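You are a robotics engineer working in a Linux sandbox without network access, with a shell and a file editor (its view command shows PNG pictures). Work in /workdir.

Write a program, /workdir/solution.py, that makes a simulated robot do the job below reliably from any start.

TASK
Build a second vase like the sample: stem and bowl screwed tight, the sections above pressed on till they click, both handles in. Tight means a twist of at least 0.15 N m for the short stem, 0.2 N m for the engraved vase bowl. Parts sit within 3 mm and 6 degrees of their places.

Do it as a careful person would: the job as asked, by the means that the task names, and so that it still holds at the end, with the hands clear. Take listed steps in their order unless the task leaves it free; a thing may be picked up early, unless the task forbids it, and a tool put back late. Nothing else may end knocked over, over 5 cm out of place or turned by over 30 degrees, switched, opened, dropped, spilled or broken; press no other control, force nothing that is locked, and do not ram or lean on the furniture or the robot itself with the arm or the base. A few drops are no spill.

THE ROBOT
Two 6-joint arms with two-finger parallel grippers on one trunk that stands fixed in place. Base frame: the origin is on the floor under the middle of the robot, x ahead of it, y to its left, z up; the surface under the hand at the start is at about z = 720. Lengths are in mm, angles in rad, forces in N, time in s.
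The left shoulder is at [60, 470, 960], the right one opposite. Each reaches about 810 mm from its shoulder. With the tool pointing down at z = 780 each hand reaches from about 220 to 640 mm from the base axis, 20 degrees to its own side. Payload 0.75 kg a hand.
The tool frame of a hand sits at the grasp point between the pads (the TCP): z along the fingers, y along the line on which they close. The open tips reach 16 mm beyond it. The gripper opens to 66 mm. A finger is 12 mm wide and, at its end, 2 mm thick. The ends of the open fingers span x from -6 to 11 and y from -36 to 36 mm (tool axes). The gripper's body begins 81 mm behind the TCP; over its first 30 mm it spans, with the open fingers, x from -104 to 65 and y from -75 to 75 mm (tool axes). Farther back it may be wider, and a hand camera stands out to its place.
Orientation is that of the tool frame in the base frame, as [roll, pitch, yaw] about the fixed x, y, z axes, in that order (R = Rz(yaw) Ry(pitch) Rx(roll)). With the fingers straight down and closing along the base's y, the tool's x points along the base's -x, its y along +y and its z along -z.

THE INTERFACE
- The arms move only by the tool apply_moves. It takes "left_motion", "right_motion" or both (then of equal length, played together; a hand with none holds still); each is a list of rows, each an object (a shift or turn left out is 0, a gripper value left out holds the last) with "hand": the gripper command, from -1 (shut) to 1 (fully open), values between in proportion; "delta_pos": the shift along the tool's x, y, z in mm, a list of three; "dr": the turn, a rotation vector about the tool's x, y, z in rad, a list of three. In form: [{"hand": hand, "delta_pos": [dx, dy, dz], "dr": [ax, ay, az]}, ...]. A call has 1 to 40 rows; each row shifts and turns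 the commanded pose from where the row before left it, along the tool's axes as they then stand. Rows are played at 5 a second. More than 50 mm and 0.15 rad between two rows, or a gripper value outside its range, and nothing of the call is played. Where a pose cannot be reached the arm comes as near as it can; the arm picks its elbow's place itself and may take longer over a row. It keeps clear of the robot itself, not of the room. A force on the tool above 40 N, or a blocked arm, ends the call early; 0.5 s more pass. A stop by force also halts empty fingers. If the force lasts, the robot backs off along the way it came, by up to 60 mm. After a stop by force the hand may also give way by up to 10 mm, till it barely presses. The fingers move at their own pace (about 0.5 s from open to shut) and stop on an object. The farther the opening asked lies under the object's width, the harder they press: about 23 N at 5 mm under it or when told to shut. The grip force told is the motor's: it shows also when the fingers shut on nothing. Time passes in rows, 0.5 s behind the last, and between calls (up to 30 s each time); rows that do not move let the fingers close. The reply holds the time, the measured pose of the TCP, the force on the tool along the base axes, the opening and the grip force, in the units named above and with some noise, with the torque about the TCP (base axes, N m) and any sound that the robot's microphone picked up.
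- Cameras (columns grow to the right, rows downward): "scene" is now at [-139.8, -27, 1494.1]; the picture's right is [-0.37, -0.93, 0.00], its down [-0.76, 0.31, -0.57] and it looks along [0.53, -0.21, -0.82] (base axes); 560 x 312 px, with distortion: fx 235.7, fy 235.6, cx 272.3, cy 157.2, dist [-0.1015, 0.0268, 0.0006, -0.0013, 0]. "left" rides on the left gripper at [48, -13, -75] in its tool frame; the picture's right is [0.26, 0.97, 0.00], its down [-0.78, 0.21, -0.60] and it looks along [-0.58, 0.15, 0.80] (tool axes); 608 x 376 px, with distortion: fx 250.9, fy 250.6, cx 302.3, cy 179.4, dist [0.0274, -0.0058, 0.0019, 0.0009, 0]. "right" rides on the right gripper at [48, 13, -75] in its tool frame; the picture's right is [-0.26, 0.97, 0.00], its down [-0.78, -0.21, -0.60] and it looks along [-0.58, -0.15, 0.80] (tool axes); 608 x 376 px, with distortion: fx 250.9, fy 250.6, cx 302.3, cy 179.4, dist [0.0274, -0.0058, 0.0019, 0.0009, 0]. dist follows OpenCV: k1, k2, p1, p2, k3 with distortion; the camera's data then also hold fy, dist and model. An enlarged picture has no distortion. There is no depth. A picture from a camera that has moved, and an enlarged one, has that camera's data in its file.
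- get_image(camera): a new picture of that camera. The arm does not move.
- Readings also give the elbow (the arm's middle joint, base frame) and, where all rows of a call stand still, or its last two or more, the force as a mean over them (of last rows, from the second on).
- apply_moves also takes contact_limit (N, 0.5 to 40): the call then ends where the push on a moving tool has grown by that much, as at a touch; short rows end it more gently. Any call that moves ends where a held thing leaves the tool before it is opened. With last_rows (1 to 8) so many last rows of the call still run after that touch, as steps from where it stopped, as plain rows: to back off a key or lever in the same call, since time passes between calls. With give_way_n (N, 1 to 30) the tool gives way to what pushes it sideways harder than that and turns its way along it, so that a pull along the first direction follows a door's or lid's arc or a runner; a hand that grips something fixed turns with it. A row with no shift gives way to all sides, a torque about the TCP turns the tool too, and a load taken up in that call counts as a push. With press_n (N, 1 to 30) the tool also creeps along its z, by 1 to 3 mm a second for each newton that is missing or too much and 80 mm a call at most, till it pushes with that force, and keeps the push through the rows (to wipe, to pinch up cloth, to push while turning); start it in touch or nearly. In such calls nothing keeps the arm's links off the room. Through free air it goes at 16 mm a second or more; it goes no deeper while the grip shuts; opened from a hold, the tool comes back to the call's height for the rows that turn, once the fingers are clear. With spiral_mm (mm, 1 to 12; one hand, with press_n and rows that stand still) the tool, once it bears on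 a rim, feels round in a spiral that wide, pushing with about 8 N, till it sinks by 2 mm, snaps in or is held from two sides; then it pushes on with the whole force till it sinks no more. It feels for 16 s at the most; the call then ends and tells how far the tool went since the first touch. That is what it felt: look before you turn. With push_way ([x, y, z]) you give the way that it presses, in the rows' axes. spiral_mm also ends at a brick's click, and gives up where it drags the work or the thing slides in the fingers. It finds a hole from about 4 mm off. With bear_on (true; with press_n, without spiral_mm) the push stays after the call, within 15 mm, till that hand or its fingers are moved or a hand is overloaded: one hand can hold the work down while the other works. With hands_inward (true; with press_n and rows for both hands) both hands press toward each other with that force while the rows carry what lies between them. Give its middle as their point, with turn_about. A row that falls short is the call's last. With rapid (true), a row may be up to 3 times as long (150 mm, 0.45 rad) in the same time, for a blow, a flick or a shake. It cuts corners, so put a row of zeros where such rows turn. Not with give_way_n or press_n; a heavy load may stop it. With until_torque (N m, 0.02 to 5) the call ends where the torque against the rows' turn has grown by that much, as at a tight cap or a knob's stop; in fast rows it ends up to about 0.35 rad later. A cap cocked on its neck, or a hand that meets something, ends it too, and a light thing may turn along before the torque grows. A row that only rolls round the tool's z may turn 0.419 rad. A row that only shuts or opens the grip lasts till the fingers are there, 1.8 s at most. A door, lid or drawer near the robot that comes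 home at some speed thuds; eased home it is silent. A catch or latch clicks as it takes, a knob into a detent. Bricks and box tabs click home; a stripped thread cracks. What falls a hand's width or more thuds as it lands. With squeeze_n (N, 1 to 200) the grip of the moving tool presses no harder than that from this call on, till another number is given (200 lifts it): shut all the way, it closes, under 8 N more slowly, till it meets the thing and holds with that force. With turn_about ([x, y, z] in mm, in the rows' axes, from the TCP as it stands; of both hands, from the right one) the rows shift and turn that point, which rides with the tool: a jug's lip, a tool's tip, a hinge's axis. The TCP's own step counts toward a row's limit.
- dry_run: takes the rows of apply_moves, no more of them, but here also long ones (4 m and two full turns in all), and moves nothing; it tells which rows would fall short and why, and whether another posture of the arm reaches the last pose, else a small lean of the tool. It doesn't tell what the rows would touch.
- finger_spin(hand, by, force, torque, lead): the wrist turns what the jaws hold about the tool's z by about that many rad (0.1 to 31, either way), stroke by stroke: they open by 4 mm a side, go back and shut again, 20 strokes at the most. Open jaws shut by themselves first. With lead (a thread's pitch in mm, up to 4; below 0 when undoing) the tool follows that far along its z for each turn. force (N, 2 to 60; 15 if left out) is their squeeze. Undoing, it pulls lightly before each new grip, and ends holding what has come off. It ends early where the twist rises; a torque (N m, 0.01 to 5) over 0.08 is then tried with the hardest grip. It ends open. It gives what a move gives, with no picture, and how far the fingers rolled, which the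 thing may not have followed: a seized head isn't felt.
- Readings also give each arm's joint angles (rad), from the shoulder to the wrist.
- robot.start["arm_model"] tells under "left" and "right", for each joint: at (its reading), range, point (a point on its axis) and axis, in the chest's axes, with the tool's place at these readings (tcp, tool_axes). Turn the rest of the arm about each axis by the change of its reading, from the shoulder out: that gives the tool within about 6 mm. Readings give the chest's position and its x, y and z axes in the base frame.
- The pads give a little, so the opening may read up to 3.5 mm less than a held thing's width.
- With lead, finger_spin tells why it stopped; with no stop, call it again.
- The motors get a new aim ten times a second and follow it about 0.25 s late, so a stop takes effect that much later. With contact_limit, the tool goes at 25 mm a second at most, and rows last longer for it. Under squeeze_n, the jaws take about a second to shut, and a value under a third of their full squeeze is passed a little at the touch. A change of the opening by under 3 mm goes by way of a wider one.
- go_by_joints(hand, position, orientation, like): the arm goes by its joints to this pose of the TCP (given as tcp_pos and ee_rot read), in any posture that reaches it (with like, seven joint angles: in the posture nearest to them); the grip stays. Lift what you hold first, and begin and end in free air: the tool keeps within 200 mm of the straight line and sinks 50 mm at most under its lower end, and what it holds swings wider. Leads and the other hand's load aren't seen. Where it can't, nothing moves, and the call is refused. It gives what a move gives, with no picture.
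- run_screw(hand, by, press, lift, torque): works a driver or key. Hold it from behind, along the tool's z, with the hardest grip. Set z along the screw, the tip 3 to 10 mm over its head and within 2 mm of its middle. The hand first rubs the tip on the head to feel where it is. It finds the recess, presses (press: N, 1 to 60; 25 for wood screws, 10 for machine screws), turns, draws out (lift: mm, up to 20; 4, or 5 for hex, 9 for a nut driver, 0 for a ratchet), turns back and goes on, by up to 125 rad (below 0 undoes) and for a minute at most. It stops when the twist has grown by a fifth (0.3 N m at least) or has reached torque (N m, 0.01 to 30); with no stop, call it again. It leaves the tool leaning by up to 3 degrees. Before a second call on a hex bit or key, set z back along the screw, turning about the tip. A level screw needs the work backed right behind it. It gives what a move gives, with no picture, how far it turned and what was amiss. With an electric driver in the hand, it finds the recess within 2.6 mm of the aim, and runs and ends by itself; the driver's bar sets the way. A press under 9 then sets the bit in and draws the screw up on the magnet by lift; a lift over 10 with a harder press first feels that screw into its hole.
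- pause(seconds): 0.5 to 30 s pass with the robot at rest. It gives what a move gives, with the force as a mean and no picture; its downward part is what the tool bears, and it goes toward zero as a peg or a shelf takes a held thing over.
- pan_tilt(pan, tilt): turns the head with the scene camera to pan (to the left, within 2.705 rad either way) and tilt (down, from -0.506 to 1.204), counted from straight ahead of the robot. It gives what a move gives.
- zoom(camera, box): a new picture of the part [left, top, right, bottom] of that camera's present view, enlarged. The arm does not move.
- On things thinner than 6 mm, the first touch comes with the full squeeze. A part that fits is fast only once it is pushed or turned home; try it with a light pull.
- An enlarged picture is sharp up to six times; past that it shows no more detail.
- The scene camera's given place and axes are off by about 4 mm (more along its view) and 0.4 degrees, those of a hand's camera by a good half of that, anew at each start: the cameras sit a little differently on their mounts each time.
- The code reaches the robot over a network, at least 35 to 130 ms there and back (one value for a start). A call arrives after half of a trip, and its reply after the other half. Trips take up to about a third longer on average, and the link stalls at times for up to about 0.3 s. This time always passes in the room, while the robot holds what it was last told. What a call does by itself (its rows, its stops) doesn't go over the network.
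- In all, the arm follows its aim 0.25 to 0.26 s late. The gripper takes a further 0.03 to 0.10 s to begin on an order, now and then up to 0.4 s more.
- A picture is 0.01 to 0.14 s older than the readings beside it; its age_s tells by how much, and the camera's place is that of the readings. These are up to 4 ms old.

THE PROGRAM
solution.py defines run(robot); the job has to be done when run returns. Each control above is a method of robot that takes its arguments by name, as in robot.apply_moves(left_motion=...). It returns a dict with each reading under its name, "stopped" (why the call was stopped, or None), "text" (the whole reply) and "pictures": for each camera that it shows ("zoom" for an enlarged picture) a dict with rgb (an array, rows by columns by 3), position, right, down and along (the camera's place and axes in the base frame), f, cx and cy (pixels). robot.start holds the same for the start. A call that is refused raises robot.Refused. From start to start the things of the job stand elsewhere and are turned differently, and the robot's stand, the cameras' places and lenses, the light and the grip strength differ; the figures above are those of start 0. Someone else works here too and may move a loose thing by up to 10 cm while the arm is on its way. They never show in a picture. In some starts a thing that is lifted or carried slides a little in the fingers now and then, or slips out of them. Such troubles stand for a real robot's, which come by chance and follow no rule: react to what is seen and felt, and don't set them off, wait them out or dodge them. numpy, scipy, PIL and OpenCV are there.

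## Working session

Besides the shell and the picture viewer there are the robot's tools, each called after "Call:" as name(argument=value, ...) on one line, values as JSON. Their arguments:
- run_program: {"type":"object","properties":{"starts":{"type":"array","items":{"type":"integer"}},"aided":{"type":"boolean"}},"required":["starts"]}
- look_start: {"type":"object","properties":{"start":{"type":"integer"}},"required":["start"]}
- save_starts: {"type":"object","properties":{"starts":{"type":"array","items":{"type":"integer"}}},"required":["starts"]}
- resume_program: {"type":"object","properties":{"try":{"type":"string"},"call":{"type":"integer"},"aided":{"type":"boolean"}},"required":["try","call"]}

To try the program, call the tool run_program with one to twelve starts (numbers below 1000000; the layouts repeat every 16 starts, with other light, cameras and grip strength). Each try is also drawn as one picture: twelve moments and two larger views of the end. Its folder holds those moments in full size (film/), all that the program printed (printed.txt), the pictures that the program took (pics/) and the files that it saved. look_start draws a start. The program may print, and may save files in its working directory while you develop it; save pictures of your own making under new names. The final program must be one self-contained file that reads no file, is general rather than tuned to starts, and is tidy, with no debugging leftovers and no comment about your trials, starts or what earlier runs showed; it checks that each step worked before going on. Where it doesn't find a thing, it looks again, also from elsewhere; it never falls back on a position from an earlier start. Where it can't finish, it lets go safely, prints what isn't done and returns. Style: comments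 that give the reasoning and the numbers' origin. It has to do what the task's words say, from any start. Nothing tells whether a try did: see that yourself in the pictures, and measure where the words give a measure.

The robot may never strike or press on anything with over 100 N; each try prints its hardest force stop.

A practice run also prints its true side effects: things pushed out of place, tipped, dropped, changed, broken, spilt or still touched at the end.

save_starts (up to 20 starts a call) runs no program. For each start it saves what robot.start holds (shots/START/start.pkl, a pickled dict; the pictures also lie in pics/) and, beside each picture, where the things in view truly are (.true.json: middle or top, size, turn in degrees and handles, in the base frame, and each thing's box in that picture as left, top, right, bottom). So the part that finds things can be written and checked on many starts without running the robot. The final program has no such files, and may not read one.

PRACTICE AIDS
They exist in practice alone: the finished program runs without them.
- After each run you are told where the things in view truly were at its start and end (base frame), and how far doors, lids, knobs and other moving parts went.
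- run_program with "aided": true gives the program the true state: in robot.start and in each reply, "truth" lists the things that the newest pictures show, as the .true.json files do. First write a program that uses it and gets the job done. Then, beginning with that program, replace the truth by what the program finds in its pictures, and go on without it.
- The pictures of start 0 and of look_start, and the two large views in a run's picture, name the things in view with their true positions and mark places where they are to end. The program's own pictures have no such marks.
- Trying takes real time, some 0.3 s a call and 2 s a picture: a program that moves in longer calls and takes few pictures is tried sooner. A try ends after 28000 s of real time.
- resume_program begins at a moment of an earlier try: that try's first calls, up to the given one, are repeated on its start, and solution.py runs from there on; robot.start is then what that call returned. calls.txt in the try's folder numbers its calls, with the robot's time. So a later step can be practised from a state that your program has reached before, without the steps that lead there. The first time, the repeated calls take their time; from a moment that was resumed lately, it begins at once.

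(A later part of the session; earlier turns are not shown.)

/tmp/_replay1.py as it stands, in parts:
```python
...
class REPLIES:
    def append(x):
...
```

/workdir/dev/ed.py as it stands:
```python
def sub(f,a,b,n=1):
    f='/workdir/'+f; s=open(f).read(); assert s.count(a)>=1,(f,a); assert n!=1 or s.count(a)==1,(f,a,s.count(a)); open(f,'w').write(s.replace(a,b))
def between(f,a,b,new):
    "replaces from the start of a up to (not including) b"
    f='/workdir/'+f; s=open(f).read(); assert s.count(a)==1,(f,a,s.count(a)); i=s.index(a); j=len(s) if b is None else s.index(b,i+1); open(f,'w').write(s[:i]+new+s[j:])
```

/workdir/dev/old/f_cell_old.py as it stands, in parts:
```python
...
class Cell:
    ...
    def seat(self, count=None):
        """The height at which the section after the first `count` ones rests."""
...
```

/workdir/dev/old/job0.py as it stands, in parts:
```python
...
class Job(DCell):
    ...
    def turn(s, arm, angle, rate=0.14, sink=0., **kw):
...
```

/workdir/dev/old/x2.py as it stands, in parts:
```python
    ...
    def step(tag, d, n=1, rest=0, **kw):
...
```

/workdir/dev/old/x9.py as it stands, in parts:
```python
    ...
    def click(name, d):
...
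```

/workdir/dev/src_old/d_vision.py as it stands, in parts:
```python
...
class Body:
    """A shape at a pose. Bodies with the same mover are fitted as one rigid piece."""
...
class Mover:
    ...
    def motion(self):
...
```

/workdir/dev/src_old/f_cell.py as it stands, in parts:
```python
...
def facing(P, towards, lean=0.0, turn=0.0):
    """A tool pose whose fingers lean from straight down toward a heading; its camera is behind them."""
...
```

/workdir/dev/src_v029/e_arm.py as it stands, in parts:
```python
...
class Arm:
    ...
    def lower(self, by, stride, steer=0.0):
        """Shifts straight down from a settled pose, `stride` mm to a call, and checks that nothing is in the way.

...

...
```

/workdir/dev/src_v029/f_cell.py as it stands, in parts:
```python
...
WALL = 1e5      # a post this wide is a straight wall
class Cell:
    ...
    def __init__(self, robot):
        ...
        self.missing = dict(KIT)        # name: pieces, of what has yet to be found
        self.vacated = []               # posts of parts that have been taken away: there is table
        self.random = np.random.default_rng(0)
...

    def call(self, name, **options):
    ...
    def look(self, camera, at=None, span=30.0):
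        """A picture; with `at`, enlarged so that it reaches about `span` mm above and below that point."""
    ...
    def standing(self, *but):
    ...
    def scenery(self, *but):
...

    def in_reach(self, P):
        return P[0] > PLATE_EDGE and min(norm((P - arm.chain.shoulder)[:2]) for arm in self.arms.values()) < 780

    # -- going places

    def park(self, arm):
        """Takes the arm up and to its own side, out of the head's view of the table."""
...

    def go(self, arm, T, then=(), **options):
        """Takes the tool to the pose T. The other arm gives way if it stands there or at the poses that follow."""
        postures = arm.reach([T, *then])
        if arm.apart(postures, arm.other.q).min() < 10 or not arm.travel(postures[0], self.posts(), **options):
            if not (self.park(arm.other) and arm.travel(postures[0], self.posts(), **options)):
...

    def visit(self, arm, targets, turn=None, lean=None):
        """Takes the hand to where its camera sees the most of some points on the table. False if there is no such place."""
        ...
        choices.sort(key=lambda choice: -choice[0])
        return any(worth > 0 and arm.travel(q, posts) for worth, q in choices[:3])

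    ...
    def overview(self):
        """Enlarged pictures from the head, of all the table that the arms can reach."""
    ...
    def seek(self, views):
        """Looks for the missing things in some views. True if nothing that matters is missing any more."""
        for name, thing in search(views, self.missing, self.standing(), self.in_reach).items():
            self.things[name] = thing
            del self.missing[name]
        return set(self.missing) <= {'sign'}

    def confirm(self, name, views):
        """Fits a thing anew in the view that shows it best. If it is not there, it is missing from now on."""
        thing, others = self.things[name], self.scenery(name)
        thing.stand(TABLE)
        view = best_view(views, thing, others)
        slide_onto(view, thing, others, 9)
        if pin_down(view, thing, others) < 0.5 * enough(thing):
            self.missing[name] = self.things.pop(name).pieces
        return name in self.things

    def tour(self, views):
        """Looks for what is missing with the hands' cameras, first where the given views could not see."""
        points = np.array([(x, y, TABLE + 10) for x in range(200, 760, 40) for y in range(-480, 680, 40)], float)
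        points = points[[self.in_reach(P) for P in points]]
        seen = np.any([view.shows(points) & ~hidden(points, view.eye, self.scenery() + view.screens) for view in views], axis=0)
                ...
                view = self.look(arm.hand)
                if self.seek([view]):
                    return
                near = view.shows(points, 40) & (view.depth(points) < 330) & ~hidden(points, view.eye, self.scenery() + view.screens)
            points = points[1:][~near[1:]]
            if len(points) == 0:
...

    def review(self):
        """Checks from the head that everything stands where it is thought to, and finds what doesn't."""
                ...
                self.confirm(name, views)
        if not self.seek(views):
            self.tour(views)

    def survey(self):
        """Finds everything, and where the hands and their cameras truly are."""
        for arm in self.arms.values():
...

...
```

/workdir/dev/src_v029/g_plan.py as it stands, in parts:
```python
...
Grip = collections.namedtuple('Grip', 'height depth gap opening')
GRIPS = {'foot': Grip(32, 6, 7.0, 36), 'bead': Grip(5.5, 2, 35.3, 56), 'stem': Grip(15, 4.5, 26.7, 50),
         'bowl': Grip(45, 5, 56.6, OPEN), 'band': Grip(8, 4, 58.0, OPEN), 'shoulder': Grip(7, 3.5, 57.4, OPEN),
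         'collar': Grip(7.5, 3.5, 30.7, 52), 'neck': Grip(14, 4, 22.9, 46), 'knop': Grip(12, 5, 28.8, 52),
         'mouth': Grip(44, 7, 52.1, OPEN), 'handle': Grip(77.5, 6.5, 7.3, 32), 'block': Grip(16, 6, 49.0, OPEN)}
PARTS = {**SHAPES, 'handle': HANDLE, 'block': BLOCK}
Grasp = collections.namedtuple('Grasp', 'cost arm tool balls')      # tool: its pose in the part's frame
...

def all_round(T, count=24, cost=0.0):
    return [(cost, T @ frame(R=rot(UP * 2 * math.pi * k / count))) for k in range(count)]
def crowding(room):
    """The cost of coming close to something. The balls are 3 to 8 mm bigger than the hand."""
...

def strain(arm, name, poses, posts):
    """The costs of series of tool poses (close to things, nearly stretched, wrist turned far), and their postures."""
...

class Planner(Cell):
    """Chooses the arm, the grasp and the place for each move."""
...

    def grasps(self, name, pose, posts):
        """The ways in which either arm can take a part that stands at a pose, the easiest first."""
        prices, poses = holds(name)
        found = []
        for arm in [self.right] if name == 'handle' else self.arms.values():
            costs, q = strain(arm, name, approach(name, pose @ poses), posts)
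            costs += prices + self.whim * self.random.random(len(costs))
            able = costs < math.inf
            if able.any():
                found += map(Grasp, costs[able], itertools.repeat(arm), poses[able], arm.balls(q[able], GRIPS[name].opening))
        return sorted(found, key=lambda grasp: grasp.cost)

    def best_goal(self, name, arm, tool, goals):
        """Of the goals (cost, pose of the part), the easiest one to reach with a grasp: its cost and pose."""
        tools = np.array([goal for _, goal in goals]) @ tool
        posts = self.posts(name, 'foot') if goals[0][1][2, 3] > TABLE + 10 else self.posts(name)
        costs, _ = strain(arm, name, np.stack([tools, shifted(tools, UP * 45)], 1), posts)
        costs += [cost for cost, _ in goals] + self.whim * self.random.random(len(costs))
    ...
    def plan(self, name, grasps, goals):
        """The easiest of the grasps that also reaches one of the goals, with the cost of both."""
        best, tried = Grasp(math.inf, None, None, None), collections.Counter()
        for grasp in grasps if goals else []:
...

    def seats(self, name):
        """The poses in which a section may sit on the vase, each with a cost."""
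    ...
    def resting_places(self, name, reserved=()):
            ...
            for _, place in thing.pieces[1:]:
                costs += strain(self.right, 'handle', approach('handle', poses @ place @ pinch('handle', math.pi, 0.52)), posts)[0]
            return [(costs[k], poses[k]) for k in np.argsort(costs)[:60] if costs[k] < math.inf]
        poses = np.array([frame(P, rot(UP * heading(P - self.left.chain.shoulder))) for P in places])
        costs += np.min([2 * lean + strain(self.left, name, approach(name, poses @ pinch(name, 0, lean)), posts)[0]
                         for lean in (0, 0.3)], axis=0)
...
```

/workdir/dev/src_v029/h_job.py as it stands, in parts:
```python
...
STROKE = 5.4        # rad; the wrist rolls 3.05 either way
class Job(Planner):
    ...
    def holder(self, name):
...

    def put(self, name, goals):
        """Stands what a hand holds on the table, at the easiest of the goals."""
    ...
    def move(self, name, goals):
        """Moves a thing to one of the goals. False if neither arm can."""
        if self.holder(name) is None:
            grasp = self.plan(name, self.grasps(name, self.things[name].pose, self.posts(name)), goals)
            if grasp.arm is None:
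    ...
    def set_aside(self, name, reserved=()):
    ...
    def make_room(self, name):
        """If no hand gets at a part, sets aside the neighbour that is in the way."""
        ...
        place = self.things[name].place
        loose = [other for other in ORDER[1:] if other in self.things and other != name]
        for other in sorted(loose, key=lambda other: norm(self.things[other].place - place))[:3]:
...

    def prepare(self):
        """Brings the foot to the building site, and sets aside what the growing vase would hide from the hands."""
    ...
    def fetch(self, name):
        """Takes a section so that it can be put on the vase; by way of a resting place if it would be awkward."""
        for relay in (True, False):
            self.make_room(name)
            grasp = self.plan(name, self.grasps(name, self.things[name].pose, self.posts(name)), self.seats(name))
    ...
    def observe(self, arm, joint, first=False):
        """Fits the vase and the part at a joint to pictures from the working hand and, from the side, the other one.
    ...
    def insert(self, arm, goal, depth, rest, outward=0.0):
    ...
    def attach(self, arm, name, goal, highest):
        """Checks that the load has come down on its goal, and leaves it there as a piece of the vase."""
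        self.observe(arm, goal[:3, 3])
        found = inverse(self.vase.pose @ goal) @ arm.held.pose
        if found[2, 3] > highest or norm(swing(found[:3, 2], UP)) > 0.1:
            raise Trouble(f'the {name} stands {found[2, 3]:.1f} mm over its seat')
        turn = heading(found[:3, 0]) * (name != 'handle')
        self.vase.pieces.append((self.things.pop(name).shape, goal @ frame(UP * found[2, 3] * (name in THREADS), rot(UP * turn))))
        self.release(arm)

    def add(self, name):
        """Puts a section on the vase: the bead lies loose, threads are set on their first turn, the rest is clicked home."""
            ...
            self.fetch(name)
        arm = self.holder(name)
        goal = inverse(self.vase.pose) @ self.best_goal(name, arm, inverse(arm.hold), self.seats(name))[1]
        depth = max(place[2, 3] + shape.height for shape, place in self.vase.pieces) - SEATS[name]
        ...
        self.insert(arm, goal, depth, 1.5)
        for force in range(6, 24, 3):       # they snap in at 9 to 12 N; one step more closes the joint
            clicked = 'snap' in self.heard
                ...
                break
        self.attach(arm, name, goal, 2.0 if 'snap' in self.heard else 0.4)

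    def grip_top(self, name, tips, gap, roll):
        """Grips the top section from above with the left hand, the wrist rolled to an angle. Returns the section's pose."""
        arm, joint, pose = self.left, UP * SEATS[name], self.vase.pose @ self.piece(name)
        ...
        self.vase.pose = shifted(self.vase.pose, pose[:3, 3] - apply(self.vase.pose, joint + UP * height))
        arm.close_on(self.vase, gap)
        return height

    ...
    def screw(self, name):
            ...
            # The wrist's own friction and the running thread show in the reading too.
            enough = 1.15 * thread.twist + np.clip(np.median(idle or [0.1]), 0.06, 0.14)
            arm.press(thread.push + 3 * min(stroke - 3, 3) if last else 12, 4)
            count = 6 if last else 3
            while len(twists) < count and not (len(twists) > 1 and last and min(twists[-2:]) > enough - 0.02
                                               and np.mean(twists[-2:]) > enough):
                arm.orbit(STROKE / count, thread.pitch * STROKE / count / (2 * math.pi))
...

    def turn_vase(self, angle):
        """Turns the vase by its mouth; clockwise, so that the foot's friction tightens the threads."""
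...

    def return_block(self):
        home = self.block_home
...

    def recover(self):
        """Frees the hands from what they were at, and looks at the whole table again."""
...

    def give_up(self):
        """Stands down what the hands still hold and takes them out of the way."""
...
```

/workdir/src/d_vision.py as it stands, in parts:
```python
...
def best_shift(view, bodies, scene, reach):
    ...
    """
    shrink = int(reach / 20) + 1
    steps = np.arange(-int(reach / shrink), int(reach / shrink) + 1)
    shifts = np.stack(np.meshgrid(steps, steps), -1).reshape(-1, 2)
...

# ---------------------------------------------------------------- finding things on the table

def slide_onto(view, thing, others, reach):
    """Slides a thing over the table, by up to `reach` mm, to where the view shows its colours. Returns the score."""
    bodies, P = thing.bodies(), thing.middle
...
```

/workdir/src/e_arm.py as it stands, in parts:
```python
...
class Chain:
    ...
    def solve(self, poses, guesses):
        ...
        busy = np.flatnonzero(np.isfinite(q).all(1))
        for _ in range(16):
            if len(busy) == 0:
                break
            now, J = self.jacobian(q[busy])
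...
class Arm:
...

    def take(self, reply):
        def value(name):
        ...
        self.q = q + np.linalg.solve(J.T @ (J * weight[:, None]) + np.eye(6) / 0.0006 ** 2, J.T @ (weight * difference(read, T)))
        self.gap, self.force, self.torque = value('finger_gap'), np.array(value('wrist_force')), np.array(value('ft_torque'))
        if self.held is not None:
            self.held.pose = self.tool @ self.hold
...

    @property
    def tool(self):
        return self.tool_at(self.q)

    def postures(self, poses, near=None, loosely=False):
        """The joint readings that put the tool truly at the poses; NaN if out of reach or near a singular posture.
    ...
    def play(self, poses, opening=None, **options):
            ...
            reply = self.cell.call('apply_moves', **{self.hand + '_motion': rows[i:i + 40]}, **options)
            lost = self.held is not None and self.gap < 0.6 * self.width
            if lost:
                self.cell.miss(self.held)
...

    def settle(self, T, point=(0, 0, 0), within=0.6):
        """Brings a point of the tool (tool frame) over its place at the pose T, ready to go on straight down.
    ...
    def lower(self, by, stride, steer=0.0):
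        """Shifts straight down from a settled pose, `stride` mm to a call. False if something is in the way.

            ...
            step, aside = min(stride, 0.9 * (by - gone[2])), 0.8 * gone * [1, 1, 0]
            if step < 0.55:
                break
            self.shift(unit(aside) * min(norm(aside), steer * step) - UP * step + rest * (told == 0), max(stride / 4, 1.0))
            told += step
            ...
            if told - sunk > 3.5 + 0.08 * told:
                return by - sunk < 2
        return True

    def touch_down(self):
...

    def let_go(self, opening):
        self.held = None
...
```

```bash
cd /workdir/dev; python3 - <<'P'
from ed import *
f='src/d_vision.py'
sub(f,'''    shrink = int(reach / 20) + 1
''','''    shrink = int(max(reach / 20, view.scale(bodies[0].pose[:3, 3]) / 1.5)) + 1
''')
sub(f,'''

# ---------------------------------------------------------------- finding things on the table
''','''

def track(view, bodies, P, reach):
    """Fits some bodies, as one piece that is up to `reach` mm off the point P, to a view. Returns the match and their motion."""
    mover = Mover(P, reach / 2, 0.08)
    mover.advance(np.r_[drift(view, bodies, bodies, P, reach), 0, 0, 0])
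    counts = fit([(view, None)], [Body(body.shape, body.pose, mover) for body in bodies], (max(reach / 3, 4), 3, 2, 1.4, 1))
    return share(counts), mover.motion


# ---------------------------------------------------------------- finding things on the table
''')
f='src/e_arm.py'
sub(f,'''        self.gap, self.force, self.torque = value('finger_gap'), np.array(value('wrist_force')), np.array(value('ft_torque'))
''','''        self.gap, self.shut, self.torque = value('finger_gap'), value('grasp_force') > 3, np.array(value('ft_torque'))
''')
sub(f,'''            lost = self.held is not None and self.gap < 0.6 * self.width
''','''            lost = self.held is not None and (self.gap < 0.6 * self.width or 'left the tool' in reply['text'])
''')
sub(f,'''`stride` mm to a call. False if something is in the way.''','''`stride` mm to a call, and checks that nothing is in the way.''')
sub(f,'''            if step < 0.55:
                break
''','''            if step < 0.55:
                return
''')
sub(f,'''                return by - sunk < 2
        return True
''','''                if by - sunk > 2:
                    raise Trouble(f'something is in the way of the {self.hand} hand')
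                return
''')
sub(f,'''    def settle(self''','''    def back_off(self, by=55):
        self.glide(self.tool @ frame([0, 0, -by]))

    def settle(self''')
f='src/f_cell.py'
sub(f,'''        self.vacated = []  ''','''        self.outline = None             # the convex hull of the kit, once it has been surveyed
        self.vacated = []  ''')
between(f,'''    def in_reach(self''','''    # -- going places''','''    def among_kit(self, P):
        return (self.outline.equations @ [*P[:2], 1] < 0).all()

    def searched(self, P):
        """Whether a place is in reach, and not farther behind the kit than a thing is moved or rolls."""
        back = WALL if self.outline is None else self.outline.max_bound[0] + 110
        return PLATE_EDGE < P[0] < back and min(norm((P - arm.chain.shoulder)[:2]) for arm in self.arms.values()) < 780

    def miss(self, thing):
        """Notes that a thing has to be found again."""
        for name in [name for name, other in self.things.items() if other is thing]:
            self.missing[name] = self.things.pop(name).pieces

''')
sub(f,'''        if arm.apart(postures, arm.other.q).min() < 10 or not''','''        busy = postures if arm.held is None else np.vstack([postures, arm.between(arm.q, postures[0])])     # loads make no detours
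        if arm.apart(busy, arm.other.q).min() < 10 or not''')
sub(f,'worth > 0 and arm.travel(q, posts) for','worth > 0 and arm.travel(q, posts, opening=OPEN) for')
sub(f,'search(views, self.missing, self.standing(), self.in_reach).items()','search(views, self.missing, self.standing(), self.searched, self.outline is not None).items()')
sub(f,'''        thing.stand(TABLE)
        view = best_view''','''        if not thing.fallen:
            thing.stand(TABLE)
        view = best_view''')
sub(f,'''            self.missing[name] = self.things.pop(name).pieces
        return name in self.things''','''            self.miss(thing)
        return name in self.things''')
sub(f,'points[[self.in_reach(P) for P in points]]','points[[self.searched(P) for P in points]]')
sub(f,'''        for _ in range(16):
            arm = min(self.arms.values(), key=lambda a: norm(points[0] - a.chain.shoulder))
            near''','''        for _ in range(16):
            arm = self.nearer(points[0])
            near''')
sub(f,'''    def park(self, arm):''','''    def nearer(self, P):
        return min(self.arms.values(), key=lambda arm: norm(P - arm.chain.shoulder))

    def park(self, arm):''')
between(f,'''    def review(self):''','''    def survey(self):''','''    def examine(self, name):
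        """Finds a part anew from close by, where it shows whether it stands or how it lies."""
        thing = self.things[name]
        arm = self.nearer(thing.middle)
        self.park(arm.other)
        if self.visit(arm, thing.middle[None]):
            self.miss(thing)
            self.seek([self.look(arm.hand, thing.middle, 75)])

    def review(self):
        """Checks from the head that everything stands where it is thought to, and finds what doesn't."""
        views = self.overview()
        for name, thing in list(self.things.items()):
            others = self.scenery(name)
            if thing.fallen:
                self.miss(thing)
            elif exposure(best_view(views, thing, others), thing, others)[1] > 0.8:
                self.confirm(name, views)
        for find in (self.seek, self.tour):
            lost = [name for name in self.missing if PARTS.get(name) in RESTS]
            find(views)
            for name in lost:
                if name in self.things:
                    self.examine(name)
            if self.complete:
                return
        raise Trouble('cannot find: ' + ', '.join(self.missing))

''')
sub(f,'''        """Looks for the missing things in some views. True if nothing that matters is missing any more."""''','''        """Looks for the missing things in some views."""''')
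sub(f,'''        return set(self.missing) <= {'sign'}
''','')
sub(f,'''    def among_kit(''','''    @property
    def complete(self):
        return set(self.missing) <= {'sign'}

    def among_kit(''')
sub(f,'''                if self.seek([view]):
                    return
''','''                self.seek([view])
                if self.complete:
                    return
''')
sub(f,'''        if not self.seek(views):
            self.tour(views)
''','''        self.seek(views)
        if not self.complete:
            self.tour(views)
        self.outline = ConvexHull([thing.place[:2] for thing in self.things.values()])
''')

f='src/g_plan.py'
between(f,"PARTS = {","def all_round(",'''# A fallen part is held at the same ring, except these: below the lugs, by the tube, by the bow.
FALLEN_GRIPS = {**GRIPS, 'shoulder': Grip(3, 3.5, 57.4, OPEN), 'mouth': Grip(8, 4, 19.5, 42), 'handle': Grip(50, 4.5, 7.3, 22)}
Grasp = collections.namedtuple('Grasp', 'cost arm grip tool balls')     # tool: its pose in the part's frame
NO_GRASP = Grasp(math.inf, None, None, None, None)
AWKWARD = 2.5       # the cost from which another way is looked for


def pinch(name, towards, lean):
    """The tool's pose in a part's frame when the middles of the pads meet it. The fingers close level."""
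    grip = GRIPS[name]
    return facing([6 if name == 'handle' else 0, 0, grip.height], towards, lean) @ frame([-PAD, 0, grip.depth - TIP])


def holds(name):
    """The costs and the poses of all ways to hold a part from its top."""
    if name == 'handle':    # leaning so that the hand will clear the vase's mouth
        ways = [(3 * abs(lean - 0.52), math.pi, lean) for lean in (0.42, 0.52, 0.65, 0.8)]
    else:
        free = {'shoulder': 0.55, 'block': 0.1}.get(name, math.pi)      # off the lugs; flat on the block's sides
        ways = [(2 * abs(lean) + 0.3 * (lean < 0), towards, lean) for towards in np.arange(36) * math.pi / 18
                if abs(wrap(towards, math.pi)) < free for lean in (0, 0.15, 0.3, 0.45, 0.6, 0.72, -0.2, -0.4, -0.6)]
    return np.array([way[0] for way in ways]), np.array([pinch(name, *way[1:]) for way in ways])


def fallen_holds(name, pose):
    """The same for a part that has fallen over: from above, with the fingers closing across its axis."""
    grip = FALLEN_GRIPS[name]
    P = apply(pose, [18.4 if name == 'handle' else 0, 0, grip.height])
    headings = heading(pose[:3, 2]) + np.arange(0, 6, math.pi / 6 if pose[2, 2] < -0.95 else math.pi)
    ways = [(towards, lean) for towards in headings for lean in (0, 0.2, -0.2, 0.4, -0.4, 0.6, -0.6)]
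    return (np.array([2 * abs(lean) for _, lean in ways]),
            np.array([inverse(pose) @ facing(P, *way) @ frame([-PAD, 0, grip.depth - TIP]) for way in ways]))


def approach(name, pose, tools):
    """The tool's poses, on a new axis before the last two: at its grips on a part, over the part, and back for a look."""
    height = PARTS[name].height - GRIPS[name].height + GRIPS[name].depth + 5
    over = shifted(pose @ tools, UP * (height if (pose[..., 2, 2] > 0.9).all() else 40))
    return np.stack([pose @ tools, over, over @ frame([0, 0, -78 if name == 'block' else -32])], -3)


''')
between(f,"def strain(","class Planner(",'''def strain(arm, gap, poses, posts):
    """The costs of series of tool poses (close to things, nearly stretched, wrist turned far), and their postures."""
    q = arm.postures(poses)
    able = np.isfinite(q).all((1, 2))
    costs = np.full(len(q), math.inf)
    if able.any():
        costs[able] = crowding(arm.room(q[able], posts, gap, low=True).min(1)) \\
            + 3 * np.maximum(0.8 - q[able, :, 2].min(1), 0) + np.abs(q[able, 0]) @ vec(0, 0, 0, 0.5, 0, 0.15)
    return costs, q


''')
between(f,"    def grasps(self","    def best_goal(",'''    def grasps(self, name, pose, posts):
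        """The ways in which either arm can take a part at a pose, the easiest first. Only the right one draws handles."""
        fallen = pose[2, 2] < 0.9
        grip, (prices, tools) = (FALLEN_GRIPS[name], fallen_holds(name, pose)) if fallen else (GRIPS[name], holds(name))
        found = []
        for arm in [self.right] if name == 'handle' and not fallen else self.arms.values():
            costs, q = strain(arm, grip.opening, approach(name, pose, tools), posts)
            costs += prices + self.whim * self.random.random(len(costs))
            able = costs < math.inf
            if able.any():
                found += [Grasp(cost, arm, grip, tool, balls)
                          for cost, tool, balls in zip(costs[able], tools[able], arm.balls(q[able], grip.opening))]
        return sorted(found, key=lambda grasp: grasp.cost)

''')
sub(f,"strain(arm, name, np.stack([tools,","strain(arm, GRIPS[name].opening, np.stack([tools,")
sub(f,"best, tried = Grasp(math.inf, None, None, None), collections.Counter()","best, tried = NO_GRASP, collections.Counter()")
sub(f,"""                costs += strain(self.right, 'handle', approach('handle', poses @ place @ pinch('handle', math.pi, 0.52)), posts)[0]
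""","""                tools = approach('handle', poses @ place, pinch('handle', math.pi, 0.52))
                costs += strain(self.right, GRIPS['handle'].opening, tools, posts)[0]
""")
sub(f,"strain(self.left, name, approach(name, poses @ pinch(name, 0, lean)), posts)[0]","strain(self.left, GRIPS[name].opening, approach(name, poses, pinch(name, 0, lean)), posts)[0]")
sub(f,'''    def seats(self''','''    def meeting(self, name, giver, hold, gap):
        """The easiest way to pass a part in the air from a hand, which has it at the pose `hold`, to the other one.

        Returns the cost, the giver's pose, and the taker's in the part's frame.
        """
        taker, opening, posts, count = giver.other, GRIPS[name].opening, self.posts(name), 5000
        prices, tools = holds(name)
        # The fingers pass between each other, where their balls are 5 mm too big each.
        prices = prices / 2 + crowding(between_balls(placed(hand_balls(opening), tools), placed(hand_balls(gap), inverse(hold))) + 10)
        k = self.random.choice(np.argsort(prices)[:12], count)
        part = np.tile(np.eye(4), (count, 1, 1))
        part[:, :3, :3] = Rotation.from_quat(self.random.normal(size=(count, 4))).as_matrix()
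        part[:, :3, 3] = self.random.uniform([300, -170, TABLE + 90], [560, 170, TABLE + 340], (count, 3))
        costs, postures = prices[k] + (part[:, 2, 3] - TABLE) / 200, []
        for arm, T, width in ((giver, part @ inverse(hold), gap), (taker, part @ tools[k], opening)):
            q, able = np.zeros((count, 2, 6)), costs < math.inf
            q[able] = arm.postures(np.stack([T[able], T[able] @ frame([0, 0, -75])], 1), loosely=True)
            costs[np.isnan(q).any((1, 2))] = math.inf
            able = costs < math.inf
            if not able.any():
                return math.inf, None, None
            strained = np.maximum(np.c_[0.9 - q[able, :, 2], 0.8 - q[able, :, 4], np.abs(q[able, 0, 3:]) - [1.5, 1.8, 2.5]], 0)
            costs[able] += 3 * strained.sum(1) + crowding(arm.room(q[able], posts, width).min(1) - 25)
            postures.append(q[:, 0])
        first, second = (arm.balls(q[able]) for arm, q in zip((giver, taker), postures))
        forearms = np.minimum(between_balls(first[:, -5:], second), between_balls(first, second[:, -5:]))
        costs[able] += crowding(forearms - 25)
        best = costs.argmin()
        return costs[best], part[best] @ inverse(hold), tools[k[best]]

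    def pickup(self, name):
        """The easiest grasp on a fallen part from which the other hand can take it over; a handle had best end in the right one."""
        best = NO_GRASP
        for grasp in self.grasps(name, self.things[name].pose, self.posts(name))[:14]:
            cost = grasp.cost + 2 * (name == 'handle' and grasp.arm is self.right)
            if cost + 1 < best.cost:
                cost += self.meeting(name, grasp.arm, inverse(grasp.tool), grasp.grip.gap)[0]
                best = grasp._replace(cost=cost) if cost < best.cost else best
        if best.arm is None:
            raise Trouble(f'no hand can pick up the fallen {name}')
        return best

    def seats(self''')
P
```

```text
(no output)
```

```bash
cd /workdir/dev; python3 - <<'P'
from ed import *
f='src/g_plan.py'
sub(f,'''            q, able = np.zeros((count, 2, 6)), costs < math.inf
            q[able] = arm.postures(np.stack([T[able], T[able] @ frame([0, 0, -75])], 1), loosely=True)
            costs[np.isnan(q).any((1, 2))] = math.inf
''','''            q = arm.postures(np.stack([T, T @ frame([0, 0, -75])], 1), loosely=True)
            costs[np.isnan(q).any((1, 2))] = math.inf
''')
f='src/h_job.py'
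between(f,'    def take(self','    def put(self','''    def seize(self, name, grasp, source, place=np.eye(4)):
        """Looks at a thing from just above, and brings the open fingers down round it, or round its piece at a place."""
        arm, thing = grasp.arm, self.things[source]
        poses = approach(name, thing.pose @ place, grasp.tool)
        self.go(arm, poses[2], poses[:2], opening=grasp.grip.opening)
        middle = apply(thing.pose @ place, UP * PARTS[name].height / 2)
        if not self.confirm(source, [self.look(arm.hand, middle, PARTS[name].bound + 14)]):
            raise Trouble(f'the {source} is not where it was')
        grip, over, _ = approach(name, thing.pose @ place, grasp.tool)
        if arm.settle(over, (PAD, 0, TIP), 1.0) > 2.5:
            raise Trouble(f'the hand does not come to rest over the {name}')
        arm.lower(arm.tool[2, 3] - grip[2, 3], 10, steer=0.2)

    def take(self, name, grasp):
        self.seize(name, grasp, name)
        self.vacated += self.things[name].posts()
        grasp.arm.close_on(self.things[name], grasp.grip.gap)
        grasp.arm.rise(18)

    def regard(self, arm):
        """Finds anew how the load sits in the fingers: it may have slid, or swung about the line between the pads."""
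        thing, fits = arm.held, [(0.45, arm.held.pose)]     # right fits match by over 0.65, wrong ones by about 0.4
        view = self.look(arm.hand, thing.middle, thing.shape.bound + 14)
        for angle in (0, 0.2, -0.2, 0.4, -0.4, 0.65, -0.65, 0.9, -0.9):
            guess = Thing(thing.pieces, twist(np.r_[0, 0, 0, arm.tool[:3, 1] * angle], apply(arm.tool, [PAD, 0, 10])) @ thing.pose)
            match, motion = track(view, guess.bodies(), guess.middle, 6)
            fits.append((match - 0.05 * abs(angle), motion @ guess.pose))
            if match > 0.65:
                break
        arm.carry(max(fits, key=lambda pair: pair[0])[1])

    def release(self, arm):
        """Takes the load off the joints, opens the fingers and draws them back."""
        arm.press(0)
        arm.let_go(arm.gap + 20)
        arm.back_off()

''')
sub(f,'''        """Moves a thing to one of the goals. False if neither arm can."""
''','''        """Moves a thing to one of the goals. False if neither arm can."""
        self.retrieve(name)
''')
sub(f,"if other in self.things and other != name]","if other in self.things and other != name and not self.things[other].fallen]")
sub(f,'''    def prepare(self):''','''    def hand_over(self, name):
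        """Passes a part that one hand holds from the side or the bottom to the other hand, which takes it from its top."""
        giver, grip = self.holder(name), GRIPS[name]
        taker, thing = giver.other, giver.held
        self.regard(giver)
        cost, T, tool = self.meeting(name, giver, giver.hold, giver.gap)
        if cost == math.inf:
            raise Trouble(f'the hands cannot meet at the {name}')
        self.park(taker)
        self.go(giver, T)
        self.regard(giver)
        if not taker.travel(taker.reach(thing.pose @ tool @ frame([0, 0, -75])), self.posts(), opening=grip.opening):
            raise Trouble(f'the {taker.hand} arm finds no way')
        error = np.eye(4)       # takes the giver's idea of a pose to the taker's
        for reach, back in ((20, 30), (5, 0)):
            seen = Thing(thing.pieces + [(fingers(giver.gap), inverse(giver.hold))], error @ thing.pose)
            match, motion = track(self.look(taker.hand, seen.middle, thing.shape.bound + 14 + reach), seen.bodies(), seen.middle, reach)
            if match < 0.45:
                raise Trouble(f'the {taker.hand} camera does not show the {name} in the other hand')
            error = motion @ error
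            for _ in range(3):      # friction leaves the hand a millimetre or two off each time
                if norm((error @ thing.pose @ tool @ frame([0, 0, -back]) - taker.tool)[:3, 3]) > 1.5:
                    taker.glide(error @ thing.pose @ tool @ frame([0, 0, -back]), 4)
        thing.pose = error @ thing.pose
        taker.close_on(Thing(thing.pieces, thing.pose), grip.gap)
        self.things[name] = taker.held
        giver.let_go(giver.gap + 20)
        giver.back_off(70)
        self.park(giver)
        self.regard(taker)

    def retrieve(self, name):
        """If a part has fallen over, gets it into a hand in such a way that it can be stood up."""
        if self.holder(name) is None and self.things[name].fallen:
            self.make_room(name)
            self.take(name, self.pickup(name))
        if self.holder(name) is not None and self.holder(name).askew:
            self.hand_over(name)

    def prepare(self):''')
between(f,'''        for relay in (True, False):
            self.make_room(name)''','''            grasp = self.plan(name, self.grasps''','''        self.retrieve(name)
        arm = self.holder(name)
        if arm is not None:
            if self.best_goal(name, arm, inverse(arm.hold), self.seats(name))[0] < AWKWARD:
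                return
            self.set_aside(name)
        for relay in (True, False):
            self.make_room(name)
''')
sub(f,'''        self.observe(arm, goal[:3, 3])
        found =''','''        try:
            self.observe(arm, goal[:3, 3])
        except Trouble:
            if 'snap' not in self.heard:
                raise
        found =''')
between(f,'''    def add(self, name):''','''        arm = self.holder(name)
        goal = inverse''','''    def click(self, arm):
        """Presses the load down harder and harder. Sections snap in at 9 to 12 N; one step more closes the joint."""
        for force in range(6, 24, 3):
            clicked = 'snap' in self.heard
            arm.press(force)
            if clicked:
                return

    def add(self, name):
        """Puts a section on the vase: the bead lies loose, threads are set on their first turn, the rest is clicked home."""
        if self.piece(name) is not None:
            return
        if name == 'bead' and self.holder(name) is None and norm(self.site - self.vase.place) > 25:
            self.prepare()      # someone has moved the foot
        self.fetch(name)
''')
between(f,'''        for force in range(6, 24, 3):       # they snap''','''        self.attach(arm, name, goal, 2.0 if''','''        self.click(arm)
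''')
sub(f,"def grip_top(self, name, tips, gap, roll):","def grip_top(self, name, tips, gap, roll, squeeze=FULL):")
sub(f,"Returns the section's pose.","Returns its height over its seat.")
sub(f,"arm.close_on(self.vase, gap)\n","arm.close_on(self.vase, gap, squeeze)\n")
sub(f,"enough = 1.15 * thread.twist","wanted = 1.15 * thread.twist")
sub(f,"min(twists[-2:]) > enough - 0.02","min(twists[-2:]) > wanted - 0.02")
sub(f,"np.mean(twists[-2:]) > enough","np.mean(twists[-2:]) > wanted",2)
between(f,'''    def turn_vase(self''','''    def return_block(''','''    def lug_error(self):
        """How far the vase is turned from where it is thought to be, by its lugs and handles as the right camera sees them."""
        vase, P = self.vase, apply(self.vase.pose, UP * (SEATS['shoulder'] + 35))
        view = self.look('right', P, 70)
        view.pose = shifted(view.pose, -drift(view, vase.bodies(), vase.bodies(), P, 12))
        fits = []
        for angle in np.arange(-15, 16) * 0.2:
            mover, bodies = Mover(P, 2, (0.01, 0.01, 0.1)), []
            for shape, place in vase.pieces:
                bodies.append(Body(shape, vase.pose @ frame(R=rot(UP * angle)) @ place, mover, shape.fold in (1, 2)))
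            fits.append((share(fit([(view, None)], bodies, (3, 1.5, 1))) - 0.01 * abs(angle), angle + mover.x[5]))
        return max(fits)[1]

    def turn_vase(self, angle):
        """Turns the vase by its mouth; clockwise, so that the foot's friction tightens the threads.

        The grip is light, so that the mouth can tilt in it: a firm one may lever a click joint open.
        """
        arm, grip = self.left, GRIPS['mouth']
        self.grip_top('mouth', grip.height - grip.depth, grip.gap, -angle / 2, squeeze=7)
        level, self.heard = self.vase.place[2], ''
        arm.orbit(angle)
        if 'pop' in self.heard:     # the top has turned alone: its petals are set right, and it is clicked home again
            arm.orbit(-wrap(self.lug_error(), math.pi / 4))
            arm.close_on(self.vase, grip.gap)
            self.click(arm)
        self.leave_top(level)
        arm.rise(20)
        self.vase.pose = self.vase.pose @ frame(R=rot(UP * self.lug_error()))

    def free_socket(self, arm):
        """The free socket that needs the least clockwise turn of the vase to face an arm, and that turn."""
        taken, choices = [place for shape, place in self.vase.pieces if shape is HANDLE], []
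        for socket in (self.piece('shoulder') @ socket for socket in SOCKETS):
            if all(norm((socket - place)[:3, 3]) > 20 for place in taken):
                angle = heading((self.vase.pose @ socket)[:3, 0]) - heading(arm.chain.shoulder - self.vase.place)
                choices.append((socket, (angle + 0.4) % (2 * math.pi) - 0.4))
        return min(choices, key=lambda choice: choice[1])

    def add_handle(self, count):
        """Stands a handle in a free socket, which is first turned toward the arm that will bring it."""
        if sum(shape is HANDLE for shape, _ in self.vase.pieces) == count:
            return
        if self.holder('handle') is None:
            if 'handle' in self.things:
                self.make_room('handle')
            grasp = self.pickup('handle') if 'handle' in self.things else None
            for _ in range(3):
                socket, angle = self.free_socket(self.right if grasp is None else grasp.arm.other)
                if angle > 0.3:
                    self.turn_vase(min(angle, STROKE))
            if grasp is None:
                self.fetch_handle([(0.0, self.vase.pose @ socket)])
            else:
                self.take('handle', grasp)
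        self.retrieve('handle')
        arm = self.holder('handle')
        socket = self.free_socket(arm)[0]
        self.insert(arm, socket, PEG, 0.3, outward=45)
        self.attach(arm, 'handle', socket, 2.0)

    def fetch_handle(self, goals):
        """Takes the handle that is easiest to get at from the block, which is moved first if the hand has no room."""
        for may_move in (True, False):
            block, choices = self.things['block'], []
            for piece in block.pieces[1:] if self.holder('block') is None else []:
                rest = Thing([other for other in block.pieces if other is not piece], block.pose)
                grasps = self.grasps('handle', block.pose @ piece[1], self.posts('block') + rest.posts())
                choices.append((self.plan('handle', grasps, goals), piece))
            grasp, piece = min(choices, key=lambda choice: choice[0].cost, default=(NO_GRASP, None))
            if grasp.arm is not None:
                return self.draw_handle(grasp, piece)
            self.block_home = block.pose if self.block_home is None else self.block_home
            if not (may_move and self.set_aside('block')):
                break
        raise Trouble('the hand gets at no handle')

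    def draw_handle(self, grasp, piece):
        """Draws a handle out of the block, and checks that the light block does not hang on its peg."""
        arm, block, lift = grasp.arm, self.things['block'], PEG + 6
        self.seize('handle', grasp, 'block', piece[1])
        arm.close_on(Thing([(HANDLE, np.eye(4))], block.pose @ piece[1]), grasp.grip.gap)
        gripped, rest = arm.tool, [other for other in block.pieces if other is not piece]
        arm.rise(lift, 3)
        view, others = self.look(arm.hand, block.middle, BLOCK.bound + 14), self.scenery('block') + arm.held.bodies(drawn=False)
        stays, hangs = (pin_down(view, Thing(rest, shifted(block.pose, UP * height)), others) for height in (0, lift))
        if stays < max(hangs, 0.15):
            arm.glide(gripped, 3)
            self.release(arm)
            raise Trouble('the block comes up with the handle')
        block.pieces, self.things['handle'] = rest, arm.held

''')
between(f,'''    def recover(self):''','''    def give_up(''','''    def recover(self, thorough):
        """Frees the hands from what they were at, and looks at the whole table again.

        While a hand has a load the look is left out; to be thorough, the load is stood down for it.
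        """
        for arm in sorted(self.arms.values(), key=lambda arm: arm.held is not None):
            thing = arm.held
            standing = thing is not None and not arm.askew and thing.place[2] < TABLE + 6
            if standing or thing is None and arm.shut:
                arm.let_go(arm.gap + 20)
            if standing:
                thing.stand(TABLE)
            with contextlib.suppress(Trouble):
                if arm.held is None and arm.clearance(arm.q, self.posts()) < 20:
                    arm.back_off()
                elif arm.held is not None and arm.room(arm.q, self.posts()) < 10:
                    arm.rise(22)
        load = next((name for name in self.things if self.holder(name) is not None), None)
        if load is None or thorough and load != 'handle' and self.set_aside(load):
            self.review()

    def persist(self, step, *arguments):
        """Does a step; after a trouble it looks again and tries anew, each time a little differently."""
        for attempt in range(9):
            self.whim = 0.25 * max(attempt - 1, 0)
            try:
                if attempt:
                    self.recover(thorough=attempt % 3 == 0)
                return step(*arguments)
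            except (Trouble, self.robot.Refused) as trouble:
                print(f'Trouble: {trouble}')
        raise Trouble('it fails again and again')

''')
f='src/e_arm.py'
sub(f,'''    def let_go(self''','''    @property
    def askew(self):
        """Whether the load is held so far from its top that it cannot be stood on the table."""
        return self.hold[2, 2] > -0.45

    def let_go(self''')
P
grep -n "hold\[2, 2\]\|askew" /workdir/src/*.py
```

```text
/workdir/src/e_arm.py:490:    def askew(self):
/workdir/src/e_arm.py:492:        return self.hold[2, 2] > -0.45
/workdir/src/f_cell.py:137:            askew = norm(swing(P - eye, T[:3, :3] @ ray))
/workdir/src/f_cell.py:138:            return norm(P - eye) / 100 + 2 * abs(unit(eye - P)[2] - 0.15) + 4 * hidden(points, eye, scenery).mean() + 15 * askew ** 2
/workdir/src/h_job.py:138:        if self.holder(name) is not None and self.holder(name).askew:
/workdir/src/h_job.py:445:            standing = thing is not None and not arm.askew and thing.place[2] < TABLE + 6
```

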